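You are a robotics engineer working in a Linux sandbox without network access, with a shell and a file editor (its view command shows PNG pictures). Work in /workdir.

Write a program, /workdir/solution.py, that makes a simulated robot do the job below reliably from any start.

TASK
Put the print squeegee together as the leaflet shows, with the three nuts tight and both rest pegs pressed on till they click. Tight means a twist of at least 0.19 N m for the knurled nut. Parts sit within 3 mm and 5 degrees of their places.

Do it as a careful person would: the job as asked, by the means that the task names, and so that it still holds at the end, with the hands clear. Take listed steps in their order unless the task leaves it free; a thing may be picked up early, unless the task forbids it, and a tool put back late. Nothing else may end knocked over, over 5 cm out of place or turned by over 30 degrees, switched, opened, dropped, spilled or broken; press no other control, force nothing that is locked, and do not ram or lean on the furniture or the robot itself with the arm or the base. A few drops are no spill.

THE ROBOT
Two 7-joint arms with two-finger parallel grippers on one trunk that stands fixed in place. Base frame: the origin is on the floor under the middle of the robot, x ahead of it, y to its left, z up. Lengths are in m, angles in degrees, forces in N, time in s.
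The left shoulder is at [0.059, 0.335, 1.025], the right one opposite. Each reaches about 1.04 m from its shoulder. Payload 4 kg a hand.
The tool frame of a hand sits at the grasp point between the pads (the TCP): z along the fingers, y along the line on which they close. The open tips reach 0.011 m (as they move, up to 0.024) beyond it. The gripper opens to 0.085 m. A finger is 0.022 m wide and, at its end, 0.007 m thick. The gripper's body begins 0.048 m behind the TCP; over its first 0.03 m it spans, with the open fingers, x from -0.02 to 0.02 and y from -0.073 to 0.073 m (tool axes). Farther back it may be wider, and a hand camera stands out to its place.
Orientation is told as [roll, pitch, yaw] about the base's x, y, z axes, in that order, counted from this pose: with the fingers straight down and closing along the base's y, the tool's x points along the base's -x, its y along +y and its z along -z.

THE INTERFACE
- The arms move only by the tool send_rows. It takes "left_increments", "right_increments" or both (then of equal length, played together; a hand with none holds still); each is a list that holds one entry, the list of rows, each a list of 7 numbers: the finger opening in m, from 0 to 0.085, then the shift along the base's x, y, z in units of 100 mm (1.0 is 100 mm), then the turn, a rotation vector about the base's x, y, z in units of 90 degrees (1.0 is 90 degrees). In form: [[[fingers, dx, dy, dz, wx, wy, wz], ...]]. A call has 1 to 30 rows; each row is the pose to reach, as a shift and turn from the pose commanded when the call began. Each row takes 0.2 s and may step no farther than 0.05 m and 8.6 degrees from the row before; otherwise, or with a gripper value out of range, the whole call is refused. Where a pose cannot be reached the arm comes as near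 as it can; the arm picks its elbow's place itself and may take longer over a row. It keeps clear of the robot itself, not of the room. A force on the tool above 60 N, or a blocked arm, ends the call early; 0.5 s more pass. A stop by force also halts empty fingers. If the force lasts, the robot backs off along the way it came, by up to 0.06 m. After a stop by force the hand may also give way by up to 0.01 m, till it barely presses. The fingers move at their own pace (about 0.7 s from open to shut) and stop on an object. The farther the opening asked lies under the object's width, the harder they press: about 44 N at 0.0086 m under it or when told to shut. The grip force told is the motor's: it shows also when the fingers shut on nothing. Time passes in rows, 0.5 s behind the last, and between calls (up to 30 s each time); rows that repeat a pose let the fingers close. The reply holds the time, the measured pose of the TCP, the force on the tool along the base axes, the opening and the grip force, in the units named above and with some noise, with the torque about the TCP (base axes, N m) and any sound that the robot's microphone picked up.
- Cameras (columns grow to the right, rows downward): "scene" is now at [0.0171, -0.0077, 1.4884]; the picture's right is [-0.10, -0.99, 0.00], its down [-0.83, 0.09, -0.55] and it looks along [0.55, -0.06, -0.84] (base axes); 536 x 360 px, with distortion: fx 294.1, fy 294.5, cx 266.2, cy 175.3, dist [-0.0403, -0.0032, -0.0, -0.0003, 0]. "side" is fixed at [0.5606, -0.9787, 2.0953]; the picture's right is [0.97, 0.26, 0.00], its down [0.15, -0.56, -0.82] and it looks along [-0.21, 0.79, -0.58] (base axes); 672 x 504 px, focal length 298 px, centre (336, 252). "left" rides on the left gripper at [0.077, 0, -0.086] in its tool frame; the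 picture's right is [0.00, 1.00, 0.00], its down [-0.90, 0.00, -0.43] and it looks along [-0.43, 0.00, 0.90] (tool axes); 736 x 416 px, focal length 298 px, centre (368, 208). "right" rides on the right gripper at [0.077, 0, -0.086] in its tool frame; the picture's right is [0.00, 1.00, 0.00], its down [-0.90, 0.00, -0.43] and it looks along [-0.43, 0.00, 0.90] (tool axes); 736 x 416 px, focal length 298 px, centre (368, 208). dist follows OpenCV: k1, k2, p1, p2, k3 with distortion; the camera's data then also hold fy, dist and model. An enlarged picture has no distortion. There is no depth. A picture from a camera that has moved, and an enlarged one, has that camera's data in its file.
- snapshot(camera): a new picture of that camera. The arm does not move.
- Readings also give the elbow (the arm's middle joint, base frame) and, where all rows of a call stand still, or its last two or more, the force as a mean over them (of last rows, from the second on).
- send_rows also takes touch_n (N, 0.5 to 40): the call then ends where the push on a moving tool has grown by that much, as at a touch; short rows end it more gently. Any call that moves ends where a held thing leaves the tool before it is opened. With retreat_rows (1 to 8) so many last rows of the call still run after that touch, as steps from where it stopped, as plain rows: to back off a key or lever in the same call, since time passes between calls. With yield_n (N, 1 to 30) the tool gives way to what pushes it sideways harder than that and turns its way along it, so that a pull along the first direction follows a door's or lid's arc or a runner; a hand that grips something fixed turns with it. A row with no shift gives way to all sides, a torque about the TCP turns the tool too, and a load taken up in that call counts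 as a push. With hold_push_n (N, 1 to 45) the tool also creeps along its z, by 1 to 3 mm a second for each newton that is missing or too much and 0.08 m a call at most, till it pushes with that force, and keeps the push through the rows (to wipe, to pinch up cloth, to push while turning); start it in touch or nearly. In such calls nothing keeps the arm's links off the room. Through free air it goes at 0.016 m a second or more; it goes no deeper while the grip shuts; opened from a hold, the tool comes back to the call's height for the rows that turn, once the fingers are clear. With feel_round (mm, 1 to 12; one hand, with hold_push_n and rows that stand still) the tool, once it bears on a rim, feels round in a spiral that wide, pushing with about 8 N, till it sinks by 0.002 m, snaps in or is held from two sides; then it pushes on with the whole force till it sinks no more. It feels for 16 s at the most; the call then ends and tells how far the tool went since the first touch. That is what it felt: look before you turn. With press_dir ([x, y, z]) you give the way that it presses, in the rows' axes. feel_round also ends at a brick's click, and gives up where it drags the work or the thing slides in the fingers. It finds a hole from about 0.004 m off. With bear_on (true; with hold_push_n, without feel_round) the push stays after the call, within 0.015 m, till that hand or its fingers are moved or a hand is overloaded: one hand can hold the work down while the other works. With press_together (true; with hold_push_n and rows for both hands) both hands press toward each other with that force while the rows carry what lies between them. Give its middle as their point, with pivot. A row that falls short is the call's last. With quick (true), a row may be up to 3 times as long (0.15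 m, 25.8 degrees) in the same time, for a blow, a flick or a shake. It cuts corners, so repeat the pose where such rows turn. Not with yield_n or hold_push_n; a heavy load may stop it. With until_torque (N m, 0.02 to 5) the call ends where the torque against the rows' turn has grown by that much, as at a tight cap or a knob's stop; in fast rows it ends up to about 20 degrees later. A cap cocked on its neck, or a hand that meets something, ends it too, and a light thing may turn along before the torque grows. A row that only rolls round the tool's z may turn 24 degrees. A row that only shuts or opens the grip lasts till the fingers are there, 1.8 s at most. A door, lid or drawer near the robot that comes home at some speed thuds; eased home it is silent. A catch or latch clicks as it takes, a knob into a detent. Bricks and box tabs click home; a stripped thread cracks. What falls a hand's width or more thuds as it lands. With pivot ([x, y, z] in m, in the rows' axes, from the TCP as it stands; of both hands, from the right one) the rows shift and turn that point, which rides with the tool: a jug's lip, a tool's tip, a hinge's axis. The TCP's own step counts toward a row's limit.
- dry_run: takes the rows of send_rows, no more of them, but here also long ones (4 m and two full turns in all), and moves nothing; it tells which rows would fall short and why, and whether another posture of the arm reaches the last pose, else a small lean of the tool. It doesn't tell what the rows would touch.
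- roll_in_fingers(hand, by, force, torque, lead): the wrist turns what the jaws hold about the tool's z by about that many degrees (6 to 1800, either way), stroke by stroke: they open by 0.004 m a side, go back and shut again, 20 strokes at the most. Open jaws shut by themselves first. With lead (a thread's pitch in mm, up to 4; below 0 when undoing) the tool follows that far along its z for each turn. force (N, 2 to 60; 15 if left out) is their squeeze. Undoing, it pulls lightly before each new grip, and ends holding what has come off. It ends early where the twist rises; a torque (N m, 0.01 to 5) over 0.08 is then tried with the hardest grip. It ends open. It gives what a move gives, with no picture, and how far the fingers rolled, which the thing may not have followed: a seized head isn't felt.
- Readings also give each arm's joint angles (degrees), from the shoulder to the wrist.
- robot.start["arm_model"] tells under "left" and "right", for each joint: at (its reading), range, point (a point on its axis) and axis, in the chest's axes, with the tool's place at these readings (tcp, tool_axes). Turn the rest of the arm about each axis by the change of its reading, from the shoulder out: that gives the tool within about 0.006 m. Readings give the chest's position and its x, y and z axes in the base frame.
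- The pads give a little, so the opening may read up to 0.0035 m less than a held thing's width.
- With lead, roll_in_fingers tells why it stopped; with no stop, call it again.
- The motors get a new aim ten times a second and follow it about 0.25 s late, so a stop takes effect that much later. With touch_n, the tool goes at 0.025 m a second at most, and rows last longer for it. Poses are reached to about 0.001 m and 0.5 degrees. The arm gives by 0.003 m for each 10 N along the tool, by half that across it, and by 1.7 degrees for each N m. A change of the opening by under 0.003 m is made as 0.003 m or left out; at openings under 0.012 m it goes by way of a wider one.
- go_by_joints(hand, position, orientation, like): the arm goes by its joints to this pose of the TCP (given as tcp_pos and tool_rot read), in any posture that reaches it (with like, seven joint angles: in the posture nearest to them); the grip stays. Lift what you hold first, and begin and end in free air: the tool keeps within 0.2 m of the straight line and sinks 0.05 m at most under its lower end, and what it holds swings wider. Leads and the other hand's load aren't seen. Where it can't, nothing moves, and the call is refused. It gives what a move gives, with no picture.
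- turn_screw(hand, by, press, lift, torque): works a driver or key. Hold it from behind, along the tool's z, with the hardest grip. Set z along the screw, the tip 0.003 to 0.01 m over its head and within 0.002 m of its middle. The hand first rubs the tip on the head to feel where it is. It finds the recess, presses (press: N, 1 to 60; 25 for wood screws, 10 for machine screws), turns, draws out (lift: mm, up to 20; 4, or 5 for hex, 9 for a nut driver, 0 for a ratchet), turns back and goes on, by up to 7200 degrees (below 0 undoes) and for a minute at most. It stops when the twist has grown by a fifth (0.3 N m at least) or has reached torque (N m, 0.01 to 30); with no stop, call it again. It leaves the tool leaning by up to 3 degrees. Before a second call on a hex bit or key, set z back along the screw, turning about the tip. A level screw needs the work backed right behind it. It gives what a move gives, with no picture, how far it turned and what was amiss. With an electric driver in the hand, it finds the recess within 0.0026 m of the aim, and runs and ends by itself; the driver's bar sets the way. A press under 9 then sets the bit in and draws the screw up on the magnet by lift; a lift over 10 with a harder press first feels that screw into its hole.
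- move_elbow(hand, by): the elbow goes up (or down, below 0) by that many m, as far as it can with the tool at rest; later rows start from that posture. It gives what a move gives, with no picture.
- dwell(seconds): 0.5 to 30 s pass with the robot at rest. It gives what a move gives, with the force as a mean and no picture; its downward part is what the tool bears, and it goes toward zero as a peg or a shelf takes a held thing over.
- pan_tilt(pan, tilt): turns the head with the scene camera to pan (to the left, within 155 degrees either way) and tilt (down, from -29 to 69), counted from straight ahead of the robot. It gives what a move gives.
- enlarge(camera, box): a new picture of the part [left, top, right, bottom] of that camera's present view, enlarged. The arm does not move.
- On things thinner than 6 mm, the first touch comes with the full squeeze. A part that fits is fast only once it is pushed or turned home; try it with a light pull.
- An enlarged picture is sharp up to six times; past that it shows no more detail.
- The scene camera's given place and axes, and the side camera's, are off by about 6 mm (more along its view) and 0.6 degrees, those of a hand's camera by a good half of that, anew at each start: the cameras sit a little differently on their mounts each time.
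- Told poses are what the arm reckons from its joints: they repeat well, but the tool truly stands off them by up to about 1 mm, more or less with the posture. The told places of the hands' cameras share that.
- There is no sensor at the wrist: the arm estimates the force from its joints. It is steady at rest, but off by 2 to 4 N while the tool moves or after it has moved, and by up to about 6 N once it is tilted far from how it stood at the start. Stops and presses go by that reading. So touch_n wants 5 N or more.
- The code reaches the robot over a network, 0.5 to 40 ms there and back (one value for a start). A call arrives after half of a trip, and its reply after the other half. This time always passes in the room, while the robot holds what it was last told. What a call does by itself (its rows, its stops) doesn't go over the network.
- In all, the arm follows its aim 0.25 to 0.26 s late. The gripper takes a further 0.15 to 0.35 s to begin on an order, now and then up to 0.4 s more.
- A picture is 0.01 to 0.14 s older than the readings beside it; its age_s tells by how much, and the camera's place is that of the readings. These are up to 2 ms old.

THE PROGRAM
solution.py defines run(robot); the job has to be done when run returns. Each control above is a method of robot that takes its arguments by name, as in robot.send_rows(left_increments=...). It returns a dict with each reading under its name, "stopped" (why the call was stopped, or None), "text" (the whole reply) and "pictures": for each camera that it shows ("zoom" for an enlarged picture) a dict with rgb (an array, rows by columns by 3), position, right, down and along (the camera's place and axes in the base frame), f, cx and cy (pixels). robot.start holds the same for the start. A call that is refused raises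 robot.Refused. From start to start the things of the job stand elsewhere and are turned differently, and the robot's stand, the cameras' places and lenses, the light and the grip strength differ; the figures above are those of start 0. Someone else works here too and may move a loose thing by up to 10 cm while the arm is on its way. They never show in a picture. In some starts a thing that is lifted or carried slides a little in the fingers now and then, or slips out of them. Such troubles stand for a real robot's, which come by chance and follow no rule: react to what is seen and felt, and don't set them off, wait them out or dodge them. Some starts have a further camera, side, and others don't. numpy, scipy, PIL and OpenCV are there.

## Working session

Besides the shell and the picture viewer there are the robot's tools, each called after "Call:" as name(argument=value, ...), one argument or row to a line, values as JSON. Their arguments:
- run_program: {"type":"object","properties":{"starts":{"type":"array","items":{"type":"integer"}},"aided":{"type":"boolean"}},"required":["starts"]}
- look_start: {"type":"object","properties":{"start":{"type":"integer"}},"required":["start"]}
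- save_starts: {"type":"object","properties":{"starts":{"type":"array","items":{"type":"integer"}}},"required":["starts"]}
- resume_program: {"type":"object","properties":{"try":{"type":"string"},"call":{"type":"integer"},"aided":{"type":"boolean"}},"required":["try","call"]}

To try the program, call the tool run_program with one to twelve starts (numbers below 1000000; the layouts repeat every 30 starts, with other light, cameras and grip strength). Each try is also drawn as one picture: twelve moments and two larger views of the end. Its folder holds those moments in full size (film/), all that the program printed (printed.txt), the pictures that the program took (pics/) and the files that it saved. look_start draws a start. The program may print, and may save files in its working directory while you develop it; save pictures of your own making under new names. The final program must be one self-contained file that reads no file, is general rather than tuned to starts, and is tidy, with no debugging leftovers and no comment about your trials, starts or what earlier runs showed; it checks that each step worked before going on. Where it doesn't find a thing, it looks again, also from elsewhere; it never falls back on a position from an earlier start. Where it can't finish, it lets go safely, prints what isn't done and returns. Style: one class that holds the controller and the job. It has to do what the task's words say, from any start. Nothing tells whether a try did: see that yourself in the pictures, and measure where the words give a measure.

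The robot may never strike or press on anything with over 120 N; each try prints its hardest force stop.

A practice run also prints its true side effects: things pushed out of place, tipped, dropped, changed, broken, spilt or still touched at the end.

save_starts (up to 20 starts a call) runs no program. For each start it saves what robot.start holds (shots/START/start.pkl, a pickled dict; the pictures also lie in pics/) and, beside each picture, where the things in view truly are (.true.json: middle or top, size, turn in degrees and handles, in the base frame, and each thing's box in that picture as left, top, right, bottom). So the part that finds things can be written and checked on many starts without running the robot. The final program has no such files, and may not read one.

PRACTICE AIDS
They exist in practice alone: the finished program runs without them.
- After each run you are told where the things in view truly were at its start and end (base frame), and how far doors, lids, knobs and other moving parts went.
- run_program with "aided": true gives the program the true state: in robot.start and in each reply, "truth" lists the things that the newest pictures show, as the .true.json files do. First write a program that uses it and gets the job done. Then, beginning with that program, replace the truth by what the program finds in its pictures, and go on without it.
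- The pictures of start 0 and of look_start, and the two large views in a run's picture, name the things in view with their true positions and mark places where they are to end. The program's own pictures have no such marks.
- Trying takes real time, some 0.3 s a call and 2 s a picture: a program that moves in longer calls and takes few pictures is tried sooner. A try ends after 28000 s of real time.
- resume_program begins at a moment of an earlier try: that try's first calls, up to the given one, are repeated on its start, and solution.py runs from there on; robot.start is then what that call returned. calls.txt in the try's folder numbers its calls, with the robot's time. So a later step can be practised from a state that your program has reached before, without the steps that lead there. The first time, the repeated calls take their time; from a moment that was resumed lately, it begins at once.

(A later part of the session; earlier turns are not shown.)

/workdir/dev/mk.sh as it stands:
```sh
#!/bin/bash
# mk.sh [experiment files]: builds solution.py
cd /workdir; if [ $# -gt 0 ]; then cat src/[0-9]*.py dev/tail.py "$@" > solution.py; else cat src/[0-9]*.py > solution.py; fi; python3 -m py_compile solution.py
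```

```bash
cd /workdir && cat src/5_handle.py; cat dev/tail.py; cat dev/full.py
```

```text
    # ---------------------------------------------------------------- taking and putting

    def width_of(self, name, hold=FINGERS_DOWN):
        """How wide a part is between the jaws, if it lies in the tool frame at this pose."""
        kind = kind_of(name)
        if kind == "handle":
            return TUBE_Y[1] - (PLATES["bar"].y[0] if "bar" in self.fitted else TUBE_Y[0])
        if kind in PLATES:
            return PLATES[kind].thick if abs(hold[1, 2]) > 0.7 else np.ptp(PLATES[kind].y)
        return SHAPES[kind][-1][1] if abs(hold[1, 2]) > 0.7 else 2 * SHAPES[kind][1][0]

    def grip(self, name, point, yaw, tilt, depth):
        """Pose of a hand whose pads bear on a part round this point, with their lowest edge that far below it."""
        sin, cos = np.sin(np.radians(abs(tilt))), np.cos(np.radians(tilt))
        across = min(FINGER_WIDTH, depth / max(sin, 1e-6))
        behind = (2 * depth - across * sin) / (2 * cos)
        middle = (np.sign(tilt) * (across - FINGER_WIDTH) / 2, 0, self.tip_reach(self.width_of(name)) - behind)
        return stance(point, yaw, tilt) @ frame(np.negative(middle))

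    def tips(self, opening):
        return corners((-FINGER_WIDTH / 2, FINGER_WIDTH / 2), (-opening / 2, opening / 2), [self.tip_reach(opening)])

    def room_at(self, pose, opening, without=()):
        """How clear of other things the hand is at this pose and just above it."""
        body, obstacles = self.hand_points(opening), self.obstacles(without)
        return min(self.clearance(place(raised(pose, height), body), obstacles) for height in (0, 30, 60))

    def height_of(self, pose, opening):
        """How far above the table the hand's lowest point is."""
        return place(pose, self.hand_points(opening))[:, 2].min() - self.table

    def look_past(self, hand, points):
        """A picture of these points in which the part in the hand is marked as hiding them."""
        view = self.look(hand, points)
        if self.held[hand]:
            self.hide(view, self.pose(hand) @ self.held[hand].pose, [self.extent(self.held[hand].name, 1)])
        return view

    def measure(self, view, name, span):
        """Measures the handle or a plate in a close view. Tells whether it was found within the span."""
        pose, outline, freedom = self.parts[name], self.outline_of(name), FREEDOM[name]
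        if name == "handle":
            view = self.covered(view, set(PLATES) - {held.name for held in self.held.values() if held}, 1)
        guesses = [pose, self.search(view, outline, pose, span, 4)]
        if name in self.handled & set(PLATES):
            freedom = FREEDOM["dropped"]
            guesses += [self.search(view, outline, raised(pose, height) @ nudge((0, 0, 0, roll, 0, 0)), span, 2, 1.5)
                        for height, roll in itertools.product((-8, 0, 8), (-15, 0, 15))]
        found, match = max((self.fit([view], outline, guess, freedom) for guess in guesses), key=lambda fit: fit[1])
        self.note("inspect", name, match, view, found, pose)
        if match > 0.6:
            self.parts[name] = found
        return match > 0.6

    def inspect(self, hand, name, near, span=12, focus=None):
        """Measures the handle or a plate from close above the pose at which the hand is to work. Returns the view."""
        pose = self.parts[name]
        marks = self.outline_of(name)(place(inverse(pose) @ raised(near, 60) @ self.mount[hand], (0, 0, 0)))[:, :3]
        if focus is not None:
            marks = np.vstack([marks, np.repeat(focus, len(marks) // 4, axis=0)])
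        self.travel(hand, self.viewpoint(hand, near, place(pose, marks), (45, 70, 100)))
        view = self.look_past(hand, place(pose, self.extent(name, span + 4)))
        self.require(self.measure(view, name, span), f"the {name} is not where it was seen")
        return view

    def look_again(self, hand, name):
        """Measures a standing nut or peg from right above it. Returns how far it is from where it was thought."""
        pose, outline = self.parts[name], self.outline_of(name)
        view = self.look(hand, place(pose, self.extent(name, 10)))
        found, match = self.fit([view], outline, self.search(view, outline, pose, 5, 0), (4, 4, 0, 0, 0, 0))
        self.note("inspect", name, match, view, found, pose)
        self.require(match > 0.55, f"the {name} is not where it was seen")
        self.parts[name] = found
        return found[:3, 3] - pose[:3, 3]

    def pick(self, hand, name, tool, spare):
        """Takes a part with the hand at this pose and lifts it a little."""
        width, is_round = self.width_of(name, inverse(tool) @ self.parts[name]), kind_of(name) in SHAPES
        self.jaws[hand] = width + spare
        self.travel(hand, raised(tool, 20))
        self.settle(hand, raised(tool, 20))
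        if is_round and lean(tool @ FINGERS_DOWN) < 1 and lean(self.parts[name]) < 1:
            tool = frame(self.look_again(hand, name)) @ tool
            self.settle(hand, raised(tool, 20))
        if self.lower_to(hand, tool[2, 3], pace=3) > (4.5 if is_round else 2):
            self.give_up_on(hand, tool, f"the fingers met something over the {name}")
        if abs(self.set_jaws(hand, 0) - width + 1) > 3.5:
            self.set_jaws(hand, max(self.opening(hand), width) + 8)
            raise RuntimeError(f"the fingers missed the {name}")
        self.note("gripped", name, self.opening(hand), self.now[hand + "_finger_force"])
        self.held[hand] = SimpleNamespace(name=name, width=width, pose=inverse(self.pose(hand)) @ self.parts[name])
        self.handled.add(name)
        self.lift(hand, 25)
        self.check_hold(hand)

    def grips_still(self, hand):
        if self.held[hand] and abs(self.opening(hand) - self.held[hand].width + 1) > 3.5:
            self.held[hand] = None
        return self.held[hand] is not None

    def check_hold(self, hand):
        name = self.held[hand].name
        self.require(self.grips_still(hand), f"the {name} slipped out of the fingers")

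    def measure_hold(self, hand):
        """Measures how the held part lies in the fingers."""
        self.check_hold(hand)
        held = self.held[hand]
        pose, outline = self.pose(hand) @ held.pose, self.outline_of(held.name)
        view = self.look(hand, place(pose, self.extent(held.name, 10)))
        freedom, to_jaws = (5, 2, 3, 0.5, 3, 1), np.eye(4)
        if held.name not in PLATES:
            freedom, to_jaws = (4, 2, 3, 0.5, 5, 0), frame(yaw=heading(inverse(held.pose)))
        fits = []
        for x, z in itertools.product((0, 5, -5), (0, 5)):
            slid = self.pose(hand) @ frame((x, 0, z)) @ held.pose @ to_jaws
            fits.append(self.fit([view], outline, slid, freedom, (4, 3, 2, 1, 0.7, 0.7)))
            if fits[-1][1] > 0.9:
                break
        found, match = max(fits, key=lambda fit: fit[1])
        self.note("hold", held.name, match, view, found, pose @ to_jaws)
        self.require(match > 0.6, f"the {held.name} has shifted in the fingers")
        held.pose = inverse(self.pose(hand)) @ found @ inverse(to_jaws)

    def set_down(self, hand, target):
        """Sets the held part down at this pose, and lets go once it bears on something."""
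        tool = target @ inverse(self.held[hand].pose)
        self.travel(hand, raised(tool, 20))
        self.settle(hand, raised(tool, 12))
        gap = self.lower_to(hand, tool[2, 3] - 9, 6, 1.5) - 9
        self.note("set down", gap)
        self.check_hold(hand)
        self.release(hand)

    def touch_down(self, hand, tool):
        """Sets the shut fingertips on what they meet at this pose. Returns how far above the pose that is."""
        self.jaws[hand] = 0
        self.travel(hand, raised(tool, 20))
        self.settle(hand, raised(tool, 20))
        return self.lower_to(hand, tool[2, 3] - 6, 6) - 6

    def press_on(self, hand, point, yaw, forces):
        """Presses on a point with the shut fingertips. Returns how far above the point they came to rest."""
        tool = stance(point + (0, 0, self.tip_reach(0)), yaw)
        self.touch_down(hand, tool)
        for force in forces:
            reply = self.send(hand, [((0, 0, 0), (0, 0, 0))] * 8, hold_push_n=force, yield_n=2)
            self.note("pressed", self.pose(hand)[2, 3] - tool[2, 3], self.now[hand + "_ft_force"], reply.get("heard"))
        gap = self.pose(hand)[2, 3] - tool[2, 3]
        self.lift(hand, 35)
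        return gap

    def drag(self, name, spots, way):
        """Bears on a part with the shut fingertips, at the first of these spots if it can, and draws it that way."""
        options = []
        for hand, spot, yaw in itertools.product(HANDS, spots, range(0, 360, 90)):
            tool = stance(spot + (0, 0, self.tip_reach(0)), bearing(way) + yaw)
            room = min(self.room_at(frame(share * way) @ tool, 0, (name,)) for share in (0, 0.5, 1))
            options.append((self.effort(hand, tool) + norm(spot - spots[0]) / 3 - 10 * min(room, 5), hand, tool))
        cost, hand, tool = min(options, key=lambda option: option[0])
        self.require(cost < np.inf, f"no hand reaches the {name}")
        self.note("DRAG", name, hand, way, lean(self.parts[name]), self.parts[name][:3, 3])
        self.use(hand)
        self.touch_down(hand, tool)
        self.send(hand, [(way * i / 10, (0, 0, 0)) for i in range(1, 11)], hold_push_n=8)
        self.lift(hand, 40)

    def release(self, hand, spare=8):
        held = self.held[hand]
        self.parts[held.name] = self.pose(hand) @ held.pose
        self.set_jaws(hand, held.width + spare)
        self.held[hand] = None
        self.lift(hand, 30)

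    # ---------------------------------------------------------------- the rubber and the bar

    def plan_plate(self, name):
        """The hand, its pose on the plate, its spare opening and the plate's pose on the handle; or None."""
        plate, width, options = PLATES[name], self.width_of(name), []
        for hand, yaw, tilt, offset, depth, turn in itertools.product(
                HANDS, (0, 180), range(-24, 33, 8), range(-65, 66, 10), (plate.thick - 1.2, 4.2),
                (0, 180) if name == "bar" else (0,)):
            grip = frame((0, np.mean(plate.y), 0), yaw) @ self.grip(name, (-offset, 0, 0), 0, tilt, depth)
            seat = frame((0, 0, TUBE_TOP + depth + 1), turn)
            poses = (self.parts[name] @ grip, self.parts["handle"] @ seat @ grip)
            strain = max(self.strain(hand, raised(pose, height)) for pose in poses for height in (0, 60))
            swing = abs(self.arm_shape(hand, poses[0])[2] - self.arm_shape(hand, poses[1])[2])
            cost = 3 * max(strain + 8, 0) + abs(tilt) - tilt / 3 + abs(offset - 15) / 2 + swing / 15 - 20 * depth
            if strain < 8:
                options.append((cost, hand, grip, seat, poses))
        options.sort(key=lambda option: option[0])
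        for spare, (_, hand, grip, seat, poses) in itertools.product((PLATE_SPARE, TIGHT_SPARE), options):
            if self.height_of(poses[0], width) > 0 and self.room_at(poses[0], width + spare, (name,)) > 1.5:
                if self.room_at(poses[1], width + 8, (name, "handle")) > 3:
                    return hand, grip, spare, seat
        return None

    def look_over(self, name):
        """Measures a plate that has been let go, and with it the handle if the plate lies on it."""
        pose = self.parts[name]
        middle = place(pose, (0, np.mean(PLATES[name].y), 0))
        options = []
        for hand, turn, tilt in itertools.product(HANDS, range(0, 360, 90), (0, 15, -15, 30)):
            near = stance(middle, bearing(pose[:3, 0]) + turn, tilt)
            way = norm(self.pose(hand)[:3, 3] - middle) / 50
            options.append((self.effort(hand, near) + abs(tilt) + 15 * (turn % 180 == 0) + way, hand, near))
        _, hand, near = min(options, key=lambda option: option[0])
        self.use(hand)
        self.jaws[hand] = WIDE_OPEN
        view = self.inspect(hand, name, raised(near, 40), 16)
        if norm((self.parts[name] - self.parts["handle"])[:2, 3]) < 15:
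            self.measure(view, "handle", 6)

    def tip_onto_rest(self, name):
        """Takes a steeply leaning plate by its faces, which stands it on edge, and tips it over onto its rest.

        Tells whether there was a way to do so.
        """
        pose, plate, rest = self.parts[name], PLATES[name], self.parts.get("rest of " + name)
        roll, width = bearing((pose[2, 2], pose[2, 1])), self.width_of(name)
        spare = 2 * width * abs(np.cos(np.radians(roll))) + 8
        if rest is None or abs(roll) < 40 or plate.thick + spare > WIDE_OPEN:
            return False
        side, foot = np.sign(roll), np.array([0, plate.y[int(roll < 0)], -plate.thick])

        def on_edge(base, angle):
            return base @ nudge((0, 0, 0, side * angle, 0, 0)) @ frame(-foot)

        base = pose @ frame(foot) @ nudge((0, 0, 0, -roll, 0, 0))
        upright, options = on_edge(base @ frame((0, side * plate.thick / 2, 0)), 90), []
        depth = width * (1 - np.sin(np.radians(abs(roll)))) + 9
        for hand, x, yaw, tilt, turn in itertools.product(
                HANDS, (-22, 22), (0, 180), (0, -12, 12, 24), (0, 180) if name == "bar" else (0,)):
            target = on_edge(rest @ frame(yaw=turn) @ frame((0, foot[1], REST_TOP)), 60)
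            tool = base @ self.grip(name, (x, 0, width), yaw, tilt, depth)
            last = target @ inverse(upright) @ tool
            cost = self.effort(hand, tool) + self.effort(hand, last) + abs(tilt)
            if cost < np.inf and self.room_at(last, plate.thick + 8, (name,)) > 2:
                if min(self.room_at(tool, plate.thick + gap, (name,)) for gap in (0, spare)) > 1:
                    options.append((cost, hand, tool, target))
        if not options:
            return False
        _, hand, tool, target = min(options, key=lambda option: option[0])
        self.note("PINCH", name, hand, roll, p6(tool @ FINGERS_DOWN))
        self.rescues += 1
        self.use(hand)
        self.parts[name] = upright
        self.pick(hand, name, tool, spare)
        self.set_down(hand, target)
        return True

    def drag_plate(self, name):
        """Draws a plate that the fingers can't get round off what it leans on, or away from what it lies against."""
        pose, plate, obstacles = self.parts[name], PLATES[name], self.obstacles((name,))
        leans = lean(pose) > 8
        ahead = frame(yaw=bearing(pose[:3, 0]))[:3, 1] * (LONG_DRAG if leans else SHORT_DRAG)
        body = place(pose, self.skin(self.plate_box(name), 8))
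        ways = sorted((ahead, -ahead),
                      key=lambda way: -way @ pose[:3, 2] * 5 * leans - self.clearance(body + way, obstacles))
        edges = place(pose, [(0, y, 0) for y in plate.y])
        spot = edges[edges[:, 2].argmax()] if leans else edges.mean(0)
        self.drags += 1
        self.drag(name, [spot + x * pose[:3, 0] for x in (0, -22, 22, -45, 45)], ways[self.drags % 3 == 0])

    def drag_handle_from(self, name):
        """Draws the handle away from a plate that lies flat close beside it. Tells whether the plate lies so."""
        handle, body = self.parts["handle"], place(self.parts[name], self.skin(self.plate_box(name), 12))
        gap = self.clearance(body, self.as_obstacles(handle, self.handle_boxes()))
        if gap > FINGER_ROOM - 4 or body[:, 2].max() > self.table + PLATES[name].thick + 5:
            return False
        side = np.sign(TUBE_Y[0] - place(inverse(handle), body.mean(0))[1])
        spots = place(handle, [(x, np.mean(TUBE_Y), TUBE_TOP) for x in (0, -15, 15)])
        self.rescues += 1
        self.drag("handle", spots, side * handle[:3, 1] * max(FINGER_ROOM - gap, 10))
        return True

    def free_plate(self, name):
        """Makes room for the fingers round a plate; drags it if there is no better means, or if that has failed."""
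        self.unreached.clear()
        if self.rescues > self.drags or not (self.drag_handle_from(name) or self.tip_onto_rest(name)):
            self.drag_plate(name)

    def lay_plate(self, name, hand, grip, spare, seat):
        """Takes the plate, lowers it till the studs are well into its holes, and lets it slide down them."""
        self.note("plan", name, hand, p6(grip @ FINGERS_DOWN), spare)
        self.use(hand)
        self.jaws[hand] = WIDE_OPEN
        self.inspect(hand, name, self.parts[name] @ grip)
        self.pick(hand, name, self.parts[name] @ grip, spare)
        self.measure_hold(hand)

        def lowest():
            """The hand's pose with the holes over the studs and the fingertips just clear of the tube's top."""
            tool = self.parts["handle"] @ seat @ inverse(self.held[hand].pose)
            tips = place(tool, self.tips(self.width_of(name)))
            return raised(tool, self.parts["handle"][2, 3] + TUBE_TOP + 1 - tips[:, 2].min())

        for _ in range(4):
            self.inspect(hand, "handle", lowest())
            self.travel(hand, raised(lowest(), 14))
            self.measure_hold(hand)
            tool = lowest()
            self.settle(hand, raised(tool, 12))
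            self.note("aim", difference(self.pose(hand), raised(tool, 12)))
            self.lower_to(hand, tool[2, 3], pace=1.5)
            self.check_hold(hand)
            underside = (self.pose(hand) @ self.held[hand].pose)[2, 3] - PLATES[name].thick
            self.note("in by", self.parts["handle"][2, 3] + STUD_TOP - underside)
            if underside < self.parts["handle"][2, 3] + STUD_TOP - 2.8:
                self.release(hand)
                self.parts[name] = self.parts["handle"] @ frame((0, 0, PLATES[name].seat), heading(seat))
                return
            self.lift(hand, 20)
        raise RuntimeError(f"the {name} does not go over the studs")

    def heights_on_studs(self, name):
        """How far above its seat the plate is at the two outer studs; None if it isn't on them."""
        pose = inverse(self.parts["handle"]) @ self.parts[name]
        holes = place(pose, [(x, 0, 0) for x in STUDS[::2]])[::1 if pose[0, 0] > 0 else -1]
        gaps = holes - [(x, 0, PLATES[name].seat) for x in STUDS[::2]]
        on_them = np.abs(gaps[:, :2]).max() < 4 and holes[:, 2].max() < STUD_TOP + PLATES[name].thick - 2
        return gaps[:, 2] if on_them and (name == "bar" or pose[0, 0] > 0) else None

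    def press_plate(self, name, x):
        """Presses the plate down beside the stud at x."""
        point = place(self.parts["handle"], (x / 2, -4, PLATES[name].seat))
        yaws = heading(self.parts["handle"]) + np.arange(0, 360, 90)
        hand, yaw = min(itertools.product(HANDS, yaws), key=lambda way: self.strain(way[0], stance(point, way[1])))
        self.use(hand)
        self.press_on(hand, point, yaw, [15])

    def fit_plate(self, name):
        if name in self.handled:
            self.look_over(name)
        if name not in self.handled or self.heights_on_studs(name) is None:
            plan = None if name in self.handled and len(self.unreached) > 1 else self.plan_plate(name)
            if plan is None:
                self.free_plate(name)
                raise RuntimeError(f"the fingers had no room round the {name}")
            self.lay_plate(name, *plan)
            self.look_over(name)
        for _ in range(3):
            heights = self.heights_on_studs(name)
            self.note("seat", heights)
            self.require(heights is not None, f"the {name} is not on the studs")
            if heights.max() < 2.5:
                self.fitted.add(name)
                del self.parts[name]
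                return
            self.press_plate(name, STUDS[::2][heights.argmax()])
            self.look_over(name)
        raise RuntimeError(f"the {name} sticks on the studs")


# ---------------- development only
import pickle, time, traceback
np.set_printoptions(precision=2, suppress=True, linewidth=200)
OUT=open('out.txt','w')
def P(*a): print(*a,file=OUT); OUT.flush()
def p6(T): return np.r_[T[:3,3],Rotation.from_matrix(T[:3,:3]).as_euler('xyz',degrees=True)]
def seed(job, truth):
    k={'nut':0,'peg':0}; job.table=740.0
    for t in truth:
        g=frame(np.array(t['centre'])*1000,t['yaw']); n=t['name']
        if n=='squeegee handle': job.parts['handle']=g@frame((0,-21,-17))
        if n=='squeegee rubber': job.parts['rubber']=g@frame((0,11,4.5)); job.parts['rest of rubber']=g@frame((0,11,-16.5))
        if n=='clamp bar': job.parts['bar']=g@frame((0,0,3.5)); job.parts['rest of bar']=g@frame((0,0,-15.5))
        if n=='knurled nut': job.parts['nut %d'%k['nut']]=g@frame((0,0,-7)); k['nut']+=1
        if n=='rest peg': job.parts['peg %d'%k['peg']]=g@frame(tilt=90)@frame((0,0,-12)); k['peg']+=1
        if n=='leaflet': job.parts['leaflet']=g@frame((0,-96.5,-133))@nudge([0,0,0,-20,0,0])
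    job.bare=np.full((218,233),70.,np.float32); job.clutter=np.zeros((218,233),np.uint8); xs,ys=np.meshgrid(np.arange(180,1050,4),np.arange(-480,450,4),indexing='ij'); job.bare=np.clip((xs-320-abs(ys))*0.707,0,70)
def aided_start(robot):
    job=SqueegeeJob(robot)
    for h in HANDS: job.park(h)
    job.ask('pan_tilt',pan=-3,tilt=50); seed(job, job.ask('snapshot',camera='scene')['truth'])
    return job
def save(job,name='state.pkl'):
    pickle.dump({k:v for k,v in job.__dict__.items() if k not in('robot',) and not callable(v)},open(name,'wb'))
SHOTS=[]
def _note(self,*a):
    o=[]
    if a[0]=='STEP': save(self,'step%d.pkl'%len(self.done))
    if a[0] in('inspect','hold'):
        tag,name,match,view,found,pose=a
        im=view.rgb.copy(); im[view.hidden>0]=im[view.hidden>0]*0.75+(30,0,30); im=np.clip(im,0,255).astype(np.uint8)
        s=self.outline_of(name)(place(inverse(found),view.camera[:3,3]))
        for p in self.project(view,place(found,s[:,:3])): cv2.circle(im,tuple(int(v) for v in np.clip(p,-9999,9999)*16),14,(255,0,255),-1,cv2.LINE_AA,4)
        f='v%02d_%s_%s.jpg'%(len(SHOTS),tag,name.replace(' ','')); SHOTS.append(f); cv2.imwrite(f,im[...,::-1],[1,92])
        pickle.dump((name,dict(view.__dict__,rgb=view.rgb.astype(np.float16)),found,pose,list(self.fitted)),open(f[:-3]+'pkl','wb'))
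        P('%6.1f'%self.now['t'],f,'match %.2f'%match,'change',p6(inverse(pose)@found),'at',p6(found)); return
    P('%6.1f'%self.now['t'],*[np.round(np.hstack(x),2) if isinstance(x,tuple) else round(x,2) if isinstance(x,float) else x for x in a])
SqueegeeJob.note=_note
def resumed(robot,path,start):
    st=pickle.load(open(path,'rb')); job=SqueegeeJob.__new__(SqueegeeJob); job.__dict__.update(st); job.robot=robot; job.now.update(robot.start); return job
def R(r,h='right'):
    return 't %.1f stopped=%s pos %s F %s T %s w %.1f | %s'%(r['t'],r['stopped'],np.array(r[h+'_tcp_pos'])*1000,r[h+'_ft_force'],r[h+'_torque'],1000*r[h+'_gripper_width'],' / '.join(l for l in r['text'].split('\n') if not l.startswith(('left','right','t:','chest','head','stopped'))))

EXTRA=()
def TR(job,h): return '' if 'truth' not in job.now else [(t['name'][:10],t['centre'],t['yaw']) for t in job.ask('snapshot',camera=h).get('truth',[]) if t['name'] in('knurled nut','squeegee handle','rest peg') and t['centre'][2]>0.755]
def carry_on(robot,path,n=9):
    job=resumed(robot,path,0); job.__dict__.setdefault('unreached',[]); job.let_go(); job.survey()
    for step in [s for s in [*PLATES, *((kind, x) for kind in POSTS for x, _ in POSTS[kind])] if s not in job.done][:n]:
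        job.note("STEP", step if step in PLATES else list(step))
        if not job.work_at(step, partial(job.fit_part, step)): break
    job.let_go(); print(job.done)
import warnings; warnings.filterwarnings('ignore',message='Gimbal')
JL=open('joints.txt','w'); _ask=SqueegeeJob.ask
def ask(self,control,**a):
    r=_ask(self,control,**a)
    for h in HANDS:
        if h+'_increments' in a or a.get('hand')==h:
            T=self.pose(h); print('%.1f'%r['t'],h[0],*np.round(r[h+'_joint angles']).astype(int),'|',*p6(T@FINGERS_DOWN).round().astype(int),'|',*np.round(self.arm_shape(h,T)).astype(int),'|',*np.round(1000*np.array(r[h+'_elbow'])-self.arm_joints(h,T)[1]).astype(int),'|',len(a.get(h+'_increments',[[]])[0]),(r.get('stopped') or '')[:40],'SHORT' if 'short' in r['text'] else '',file=JL); JL.flush()
    return r
SqueegeeJob.ask=ask
_init=SqueegeeJob.__init__
def __init(self,robot):
    global JOB
    JOB=self; _init(self,robot)
SqueegeeJob.__init__=__init
def NOTE(*a): JOB.note(*a)
_res=resumed
def resumed(robot,path,start):
    global JOB
    JOB=_res(robot,path,start); return JOB
```

```bash
cd /workdir && tail -22 runs/057_start96/calls.txt | cut -c1-300; ls runs/057_start96/pics | wc -l; grep -c . runs/057_start96/calls.txt
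```

```text
795 1855.6 s send_rows
796 1856.9 s send_rows
797 1858.2 s send_rows
798 1861.6 s send_rows
799 1862.6 s dwell
800 1862.6 s enlarge
801 1871.9 s dwell
802 1871.9 s enlarge
803 1876.2 s send_rows
804 1877.2 s dwell
805 1877.2 s enlarge
806 1878.7 s dwell
807 1878.7 s enlarge
808 1880.1 s send_rows
809 1881.0 s send_rows
810 1884.5 s send_rows
811 1885.6 s send_rows
812 1887.7 s send_rows
813 1889.8 s send_rows
814 1891.1 s send_rows
815 1892.4 s send_rows
816 1895.9 s send_rows
338
816
```

```bash
cd /workdir && cat dev/full.py | wc; dev/mk.sh dev/full.py && tail -3 solution.py
```

```text
      1       0       1
    global JOB
    JOB=_res(robot,path,start); return JOB
```

Call:
run_program(
  starts=[96,114,90],
)

```text
start 96: the program ran to its end; ended at 319 s after 169 calls; force stops 0; side effects: none; picture: runs/058_start96/film.png
truly, at the start (base frame, m): squeegee handle middle [0.631, -0.084, 0.757], turned -46.0 degrees; squeegee rubber middle [0.523, -0.202, 0.756], turned -54.0 degrees; clamp bar middle [0.692, -0.022, 0.755], turned -36.0 degrees; knurled nut middle [0.528, 0.053, 0.747], turned -170.0 degrees; knurled nut middle [0.821, -0.185, 0.747], turned 56.0 degrees; knurled nut middle [0.78, -0.251, 0.747], turned 3.0 degrees; rest peg middle [0.5, -0.058, 0.749], turned -21.0 degrees; rest peg middle [0.438, 0.095, 0.749], turned -33.0 degrees; batten rest middle [0.523, -0.202, 0.746], turned -54.0 degrees; motor plug middle [0.689, -0.423, 0.746], turned 45.0 degrees; motor plug middle [0.733, -0.379, 0.746], turned 45.0 degrees; motor plug middle [0.737, -0.426, 0.746], turned 45.0 degrees; motor plug middle [0.777, -0.335, 0.746], turned 45.0 degrees; batten rest middle [0.692, -0.022, 0.746], turned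 -36.0 degrees; motor plug middle [0.78, -0.383, 0.746], turned 45.0 degrees
truly, at the end (base frame, m): squeegee handle middle [0.631, -0.084, 0.757], turned -46.0 degrees; squeegee rubber middle [0.523, -0.202, 0.756], turned -54.0 degrees; clamp bar middle [0.692, -0.022, 0.755], turned -36.0 degrees; knurled nut middle [0.528, 0.053, 0.747], turned -170.0 degrees; knurled nut middle [0.821, -0.185, 0.747], turned 56.0 degrees; knurled nut middle [0.78, -0.251, 0.747], turned 3.0 degrees; rest peg middle [0.5, -0.058, 0.749], turned -21.0 degrees; rest peg middle [0.438, 0.095, 0.749], turned -33.0 degrees; wired breadboard middle [0.71, 0.619, 0.91], turned -33.0 degrees; wire reel middle [0.657, 0.757, 0.914], turned -45.0 degrees; motor plug middle [0.689, -0.423, 0.746], turned 45.0 degrees; batten rest middle [0.523, -0.202, 0.746], turned -54.0 degrees; motor plug middle [0.737, -0.426, 0.746], turned 45.0 degrees; motor plug middle [0.733, -0.379, 0.746], turned 45.0 degrees; wire reel middle [0.838, 0.536, 0.914], turned -45.0 degrees; motor plug middle [0.78, -0.383, 0.746], turned 45.0 degrees
Setback: the right camera's views of the rubber do not agree
Setback: the right camera's views of the rubber do not agree
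Setback: the right camera's views of the rubber do not agree
Setback: the right camera's views of the rubber do not agree
Not done: rubber, bar, nut at -90 mm, nut at +0 mm, nut at +90 mm, peg at -45 mm, peg at +45 mm

start 114: the program ran to its end; ended at 1529 s after 640 calls; force stops 0; side effects: none; picture: runs/058_start114/film.png
truly, at the start (base frame, m): squeegee handle middle [0.56, -0.078, 0.757], turned -49.0 degrees; squeegee rubber middle [0.466, -0.169, 0.756], turned -49.0 degrees; clamp bar middle [0.627, -0.022, 0.755], turned -49.0 degrees; knurled nut middle [0.83, -0.11, 0.747], turned -36.0 degrees; knurled nut middle [0.598, -0.287, 0.747], turned 9.0 degrees; knurled nut middle [0.805, -0.163, 0.747], turned -173.0 degrees; rest peg middle [0.623, 0.064, 0.749], turned -94.0 degrees; rest peg middle [0.465, 0.12, 0.749], turned -161.0 degrees; batten rest middle [0.466, -0.169, 0.746], turned -49.0 degrees; batten rest middle [0.627, -0.022, 0.746], turned -49.0 degrees; leaflet middle [0.833, 0.133, 0.873], turned -37.0 degrees; motor plug middle [0.689, -0.423, 0.746], turned 45.0 degrees; motor plug middle [0.733, -0.379, 0.746], turned 45.0 degrees; motor plug middle [0.777, -0.335, 0.746], turned 45.0 degrees; motor plug middle [0.737, -0.426, 0.746], turned 45.0 degrees; motor plug middle [0.78, -0.383, 0.746], turned 45.0 degrees
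truly, at the end (base frame, m): squeegee handle middle [0.541, -0.094, 0.757], turned -40.0 degrees; squeegee rubber middle [0.521, -0.119, 0.752], turned -41.0 degrees; clamp bar middle [0.527, -0.11, 0.76], turned -40.0 degrees; knurled nut middle [0.596, -0.168, 0.771], turned -170.0 degrees; knurled nut middle [0.459, -0.052, 0.771], turned 34.0 degrees; knurled nut middle [0.528, -0.11, 0.771], turned 97.0 degrees; rest peg middle [0.623, 0.064, 0.749], turned -94.0 degrees; rest peg middle [0.518, -0.052, 0.776], turned -49.0 degrees; wired breadboard middle [0.71, 0.619, 0.91], turned -33.0 degrees; wire reel middle [0.657, 0.757, 0.914], turned -45.0 degrees; motor plug middle [0.689, -0.423, 0.746], turned 45.0 degrees; motor plug middle [0.737, -0.426, 0.746], turned 45.0 degrees; batten rest middle [0.466, -0.169, 0.746], turned -49.0 degrees; motor plug middle [0.733, -0.379, 0.746], turned 45.0 degrees; wire reel middle [0.838, 0.536, 0.914], turned -45.0 degrees; motor plug middle [0.78, -0.383, 0.746], turned 45.0 degrees
Setback: the peg is not home
Setback: the peg is not home
Setback: the peg is not home
Setback: the peg is not home
Setback: the peg is not home
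Setback: the peg is not home
Setback: the peg is not home
Setback: the peg is not home
Setback: the peg is not home
Setback: the peg is not home
Setback: the peg is not home
Setback: the peg is not home
Not done: peg at -45 mm, peg at +45 mm

start 90: the program ran to its end; ended at 1310 s after 508 calls; force stops 0; side effects: none; picture: runs/058_start90/film.png
truly, at the start (base frame, m): squeegee handle middle [0.66, -0.077, 0.757], turned -44.0 degrees; squeegee rubber middle [0.524, -0.142, 0.756], turned -43.0 degrees; clamp bar middle [0.668, 0.048, 0.755], turned -38.0 degrees; knurled nut middle [0.646, -0.25, 0.747], turned 61.0 degrees; knurled nut middle [0.643, -0.168, 0.747], turned 134.0 degrees; knurled nut middle [0.815, -0.095, 0.747], turned 164.0 degrees; rest peg middle [0.442, 0.127, 0.749], turned 90.0 degrees; rest peg middle [0.544, 0.028, 0.749], turned -83.0 degrees; batten rest middle [0.524, -0.142, 0.746], turned -43.0 degrees; batten rest middle [0.668, 0.048, 0.746], turned -38.0 degrees; motor plug middle [0.725, -0.388, 0.746], turned 45.0 degrees; motor plug middle [0.768, -0.344, 0.746], turned 45.0 degrees; leaflet middle [0.87, 0.133, 0.873], turned -31.0 degrees; motor plug middle [0.772, -0.391, 0.746], turned 45.0 degrees; motor plug middle [0.812, -0.3, 0.746], turned 45.0 degrees; motor plug middle [0.816, -0.347, 0.746], turned 45.0 degrees
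truly, at the end (base frame, m): squeegee handle middle [0.661, -0.079, 0.757], turned -46.0 degrees; squeegee rubber middle [0.639, -0.101, 0.752], turned -46.0 degrees; clamp bar middle [0.646, -0.093, 0.76], turned -46.0 degrees; knurled nut middle [0.646, -0.093, 0.771], turned 3.0 degrees; knurled nut middle [0.584, -0.029, 0.771], turned 124.0 degrees; knurled nut middle [0.708, -0.158, 0.771], turned 74.0 degrees; rest peg middle [0.642, -0.035, 0.776], turned 15.0 degrees; rest peg middle [0.705, -0.1, 0.776], turned 168.0 degrees; wired breadboard middle [0.746, 0.654, 0.91], turned -33.0 degrees; motor plug middle [0.725, -0.388, 0.746], turned 45.0 degrees; wire reel middle [0.693, 0.792, 0.914], turned -45.0 degrees; batten rest middle [0.523, -0.142, 0.746], turned -43.0 degrees; motor plug middle [0.772, -0.391, 0.746], turned 45.0 degrees; motor plug middle [0.768, -0.344, 0.746], turned 45.0 degrees
The squeegee is put together.
```

```bash
cd /workdir && cut -c1-220 runs/058_start96/out.txt | grep -v guess | head -60
```

```text
   9.4 leaflet 0.6904564
  16.9 v00_inspect_rubber.jpg match 1.00 change [ 0.  0.  0.  0.  0. -0.] at [ 529.08 -190.04  764.87    0.02    0.04  -53.97]
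  18.1 v01_inspect_bar.jpg match 0.94 change [ 0.  0.  0. -0.  0. -0.] at [689.58 -15.6  764.19  -0.01  -0.03 143.47]
  20.8 v02_inspect_handle.jpg match 0.87 change [-0. -0.  0. -0.  0.  0.] at [610.04 -91.64 748.5   -0.     0.08 -45.67]
  20.8    [0.36, 0.36, 0.36, 0.52, 0.86, 0.87]
  20.8 survey [] {'leaflet': [782.0, 34.0, 749.0], 'rubber': [529.0, -190.0, 765.0], 'rest of rubber': [529.0, -190.0, 749.0], 'bar': [690.0, -16.0, 764.0], 'rest of bar': [690.0, -16.0, 749.0], 'handle': [610.0, -92.0, 
  63.7 calibrated 8 0.13 [  -0.97    1.38    5.06   -0.26    0.15   -0.03  532.   -196.08  760.83  -53.72]
 115.1 calibrated 8 0.56 [  -8.91    0.1     0.47    0.12    1.11   -1.37  530.93 -194.73  761.5   -52.38]
 115.1 SETBACK the right camera's views of the rubber do not agree ['prepare']
 122.9 UNFLIP [-75.5, 44.8, -87.7, 101.5, 45.7, 80.3, 89.0] [ 409.8 -500.   969.4   -0.1   -0.1  -70. ]
 128.1 leaflet 0.69135463
 135.3 v03_inspect_rubber.jpg match 1.00 change [ 0.  0.  0.  0.  0. -0.] at [ 529.11 -190.05  764.83    0.02    0.04  -53.98]
 136.5 v04_inspect_bar.jpg match 0.94 change [ 0.  0.  0.  0.  0. -0.] at [689.69 -15.65 764.07  -0.01  -0.03 143.47]
 138.8 v05_inspect_handle.jpg match 0.88 change [ 0.  0.  0.  0.  0. -0.] at [609.87 -91.57 748.67  -0.     0.08 -45.65]
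 138.8    [0.87, 0.88, 0.87, 0.38, 0.39, 0.37]
 138.8 survey [] {'leaflet': [782.0, 34.0, 749.0], 'rubber': [529.0, -190.0, 765.0], 'rest of rubber': [529.0, -190.0, 749.0], 'bar': [690.0, -16.0, 764.0], 'rest of bar': [690.0, -16.0, 749.0], 'handle': [610.0, -92.0, 
 181.7 calibrated 8 0.51 [  -8.89    0.19    0.11    0.08    1.15   -1.61  529.82 -194.76  761.22  -52.09]
 181.7 SETBACK the right camera's views of the rubber do not agree ['prepare']
 190.8 leaflet 0.68940014
 198.6 v06_inspect_rubber.jpg match 1.00 change [ 0.  0.  0.  0.  0. -0.] at [ 529.09 -190.04  764.85    0.02    0.04  -53.98]
 199.8 v07_inspect_bar.jpg match 0.95 change [ 0. -0.  0.  0.  0.  0.] at [689.63 -15.66 764.15  -0.01  -0.03 143.47]
 202.2 v08_inspect_handle.jpg match 0.90 change [ 0.  0.  0. -0.  0.  0.] at [609.83 -91.56 748.74  -0.     0.08 -45.65]
 202.2    [0.9, 0.87, 0.87, 0.39, 0.39, 0.36]
 202.2 survey [] {'leaflet': [782.0, 34.0, 749.0], 'rubber': [529.0, -190.0, 765.0], 'rest of rubber': [529.0, -190.0, 749.0], 'bar': [690.0, -16.0, 764.0], 'rest of bar': [690.0, -16.0, 749.0], 'handle': [610.0, -92.0, 
 245.3 calibrated 8 0.57 [  -9.13    0.63    0.04    0.18    1.19   -1.55  529.67 -194.85  761.25  -52.17]
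 245.3 SETBACK the right camera's views of the rubber do not agree ['prepare']
 254.2 leaflet 0.6906792
 261.8 v09_inspect_rubber.jpg match 1.00 change [ 0. -0.  0. -0.  0. -0.] at [ 529.09 -190.04  764.86    0.02    0.04  -53.98]
 263.0 v10_inspect_bar.jpg match 0.95 change [ 0.  0.  0.  0.  0. -0.] at [689.66 -15.66 764.11   0.01   0.03 -36.53]
 265.8 v11_inspect_handle.jpg match 0.88 change [ 0. -0.  0. -0.  0.  0.] at [609.9  -91.56 748.64  -0.     0.08 -45.64]
 265.8    [0.87, 0.87, 0.88, 0.38, 0.38, 0.36]
 265.8 survey [] {'leaflet': [782.0, 34.0, 749.0], 'rubber': [529.0, -190.0, 765.0], 'rest of rubber': [529.0, -190.0, 749.0], 'bar': [690.0, -16.0, 764.0], 'rest of bar': [690.0, -16.0, 749.0], 'handle': [610.0, -92.0, 
 310.7 calibrated 8 0.5 [  -8.29    0.7    -0.2     0.14    1.02   -1.42  529.59 -194.99  761.65  -52.32]
 310.7 SETBACK the right camera's views of the rubber do not agree ['prepare']
```

```bash
cd /workdir && grep -n "calibrated\|STEP\|SETBACK\|pressed\|pushed\|on pin" runs/058_start114/out.txt | cut -c1-200 | head -44; grep -n "calibrated\|pressed\|pushed\|on pin\|set down\|on stud\|hold at" runs/058_start90/out.txt | cut -c1-200
```

```text
15:  64.4 calibrated 8 0.19 [  -0.54    0.33    3.56    0.08   -0.2     0.03  474.07 -162.45  760.65  -49.59]
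16: 115.9 calibrated 8 0.26 [  -0.61    1.96   -3.06    0.16    0.55   -0.33  472.92 -162.19  762.42  -48.99]
31: 138.5 STEP rubber
43: 171.1 STEP bar
55: 211.3 STEP ['nut', -90.0]
88: 489.7 STEP ['nut', 0.0]
120: 778.3 STEP ['nut', 90.0]
152:1056.6 STEP ['peg', -45.0]
173:1126.1 on pin 3.63
174:1128.8 pushed -0.27 [-8.0, -5.1, 20.8] snap
178:1146.5 pressed -2.88 [-0.6, -0.3, 19.8] None
179:1148.6 pressed -2.98 [-1.6, -0.6, 37.0] None
180:1149.9 SETBACK the peg is not home ['fit_part', 'fit_peg']
192:1180.9 pressed -2.71 [-2.6, -2.4, 22.4] None
193:1183.0 pressed -2.91 [-2.3, -0.1, 36.9] None
194:1184.3 SETBACK the peg is not home ['fit_part', 'fit_peg']
205:1212.3 pressed -2.95 [-1.8, -0.4, 20.7] None
206:1214.4 pressed -3.25 [-1.8, -1.7, 38.3] None
207:1215.7 SETBACK the peg is not home ['fit_part', 'fit_peg']
219:1246.5 pressed -2.42 [-2.2, -2.3, 22.4] None
220:1248.6 pressed -2.62 [-2.6, -1.4, 36.4] None
221:1249.9 SETBACK the peg is not home ['fit_part', 'fit_peg']
233:1283.9 pressed -2.64 [-2.3, -1.3, 21.6] None
234:1286.0 pressed -2.84 [-2.0, -1.9, 37.6] None
235:1287.3 SETBACK the peg is not home ['fit_part', 'fit_peg']
247:1317.1 pressed -2.56 [-1.7, 0.2, 21.1] None
248:1319.2 pressed -2.76 [-0.1, -0.8, 37.5] None
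249:1320.5 SETBACK the peg is not home ['fit_part', 'fit_peg']
261:1350.0 pressed -2.21 [-1.5, -1.1, 21.1] None
262:1352.1 pressed -2.41 [-1.3, -1.0, 36.9] None
263:1353.4 SETBACK the peg is not home ['fit_part', 'fit_peg']
274:1382.8 pressed -2.89 [-0.9, -0.7, 21.2] None
275:1384.9 pressed -3.09 [-1.7, -0.8, 37.5] None
276:1386.2 SETBACK the peg is not home ['fit_part', 'fit_peg']
288:1417.9 pressed -2.49 [-1.3, -1.0, 21.0] None
289:1420.0 pressed -2.69 [-0.7, -1.9, 36.6] None
290:1421.3 SETBACK the peg is not home ['fit_part', 'fit_peg']
302:1452.5 pressed -2.54 [-2.4, -1.2, 22.7] None
303:1454.6 pressed -2.74 [-2.2, -0.6, 38.1] None
304:1455.9 SETBACK the peg is not home ['fit_part', 'fit_peg']
316:1485.8 pressed -2.79 [-2.3, -2.0, 21.1] None
317:1487.9 pressed -2.99 [-1.8, -0.7, 38.2] None
318:1489.2 SETBACK the peg is not home ['fit_part', 'fit_peg']
330:1520.9 pressed -2.27 [-0.9, -1.3, 20.7] None
15:  66.4 calibrated 8 0.25 [  -0.23    0.3    -2.56   -0.04   -0.34    0.25  530.95 -133.36  760.84  -43.64]
16: 118.1 calibrated 8 0.26 [   1.16   -1.83   -1.46    0.17   -0.35   -0.15  530.89 -134.17  762.8   -43.12]
63: 241.9 set down -0.32
74: 278.1 on stud 0.42 [1.3, -0.3, 1.0]
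79: 328.2 hold at 0.1 248.64 [664.83  60.47 -37.27]
100: 537.7 on stud -0.43 [0.3, -1.5, 0.8]
105: 583.5 hold at -2.49 278.86 [401.22  36.58 -86.42]
121: 788.8 set down -0.48
132: 820.9 on stud -1.07 [0.5, -0.5, 0.8]
137: 868.1 hold at -3.02 274.24 [506.59  57.11 -99.07]
153:1079.0 set down -1.24
165:1117.3 on pin 4.61
166:1120.2 pushed 3.21 [-4.7, -2.3, 15.2] None
171:1138.2 pressed -1.68 [-2.4, -2.1, 20.4] snap
172:1140.3 pressed -1.88 [-1.3, -1.8, 37.8] None
182:1176.0 set down -0.08
191:1218.6 set down -0.86
203:1280.7 on pin 4.45
204:1283.7 pushed -0.15 [-7.9, -4.2, 20.7] snap
208:1301.8 pressed -1.46 [-1.1, -2.0, 22.0] None
209:1304.0 pressed -1.66 [0.0, -1.2, 37.3] None
```

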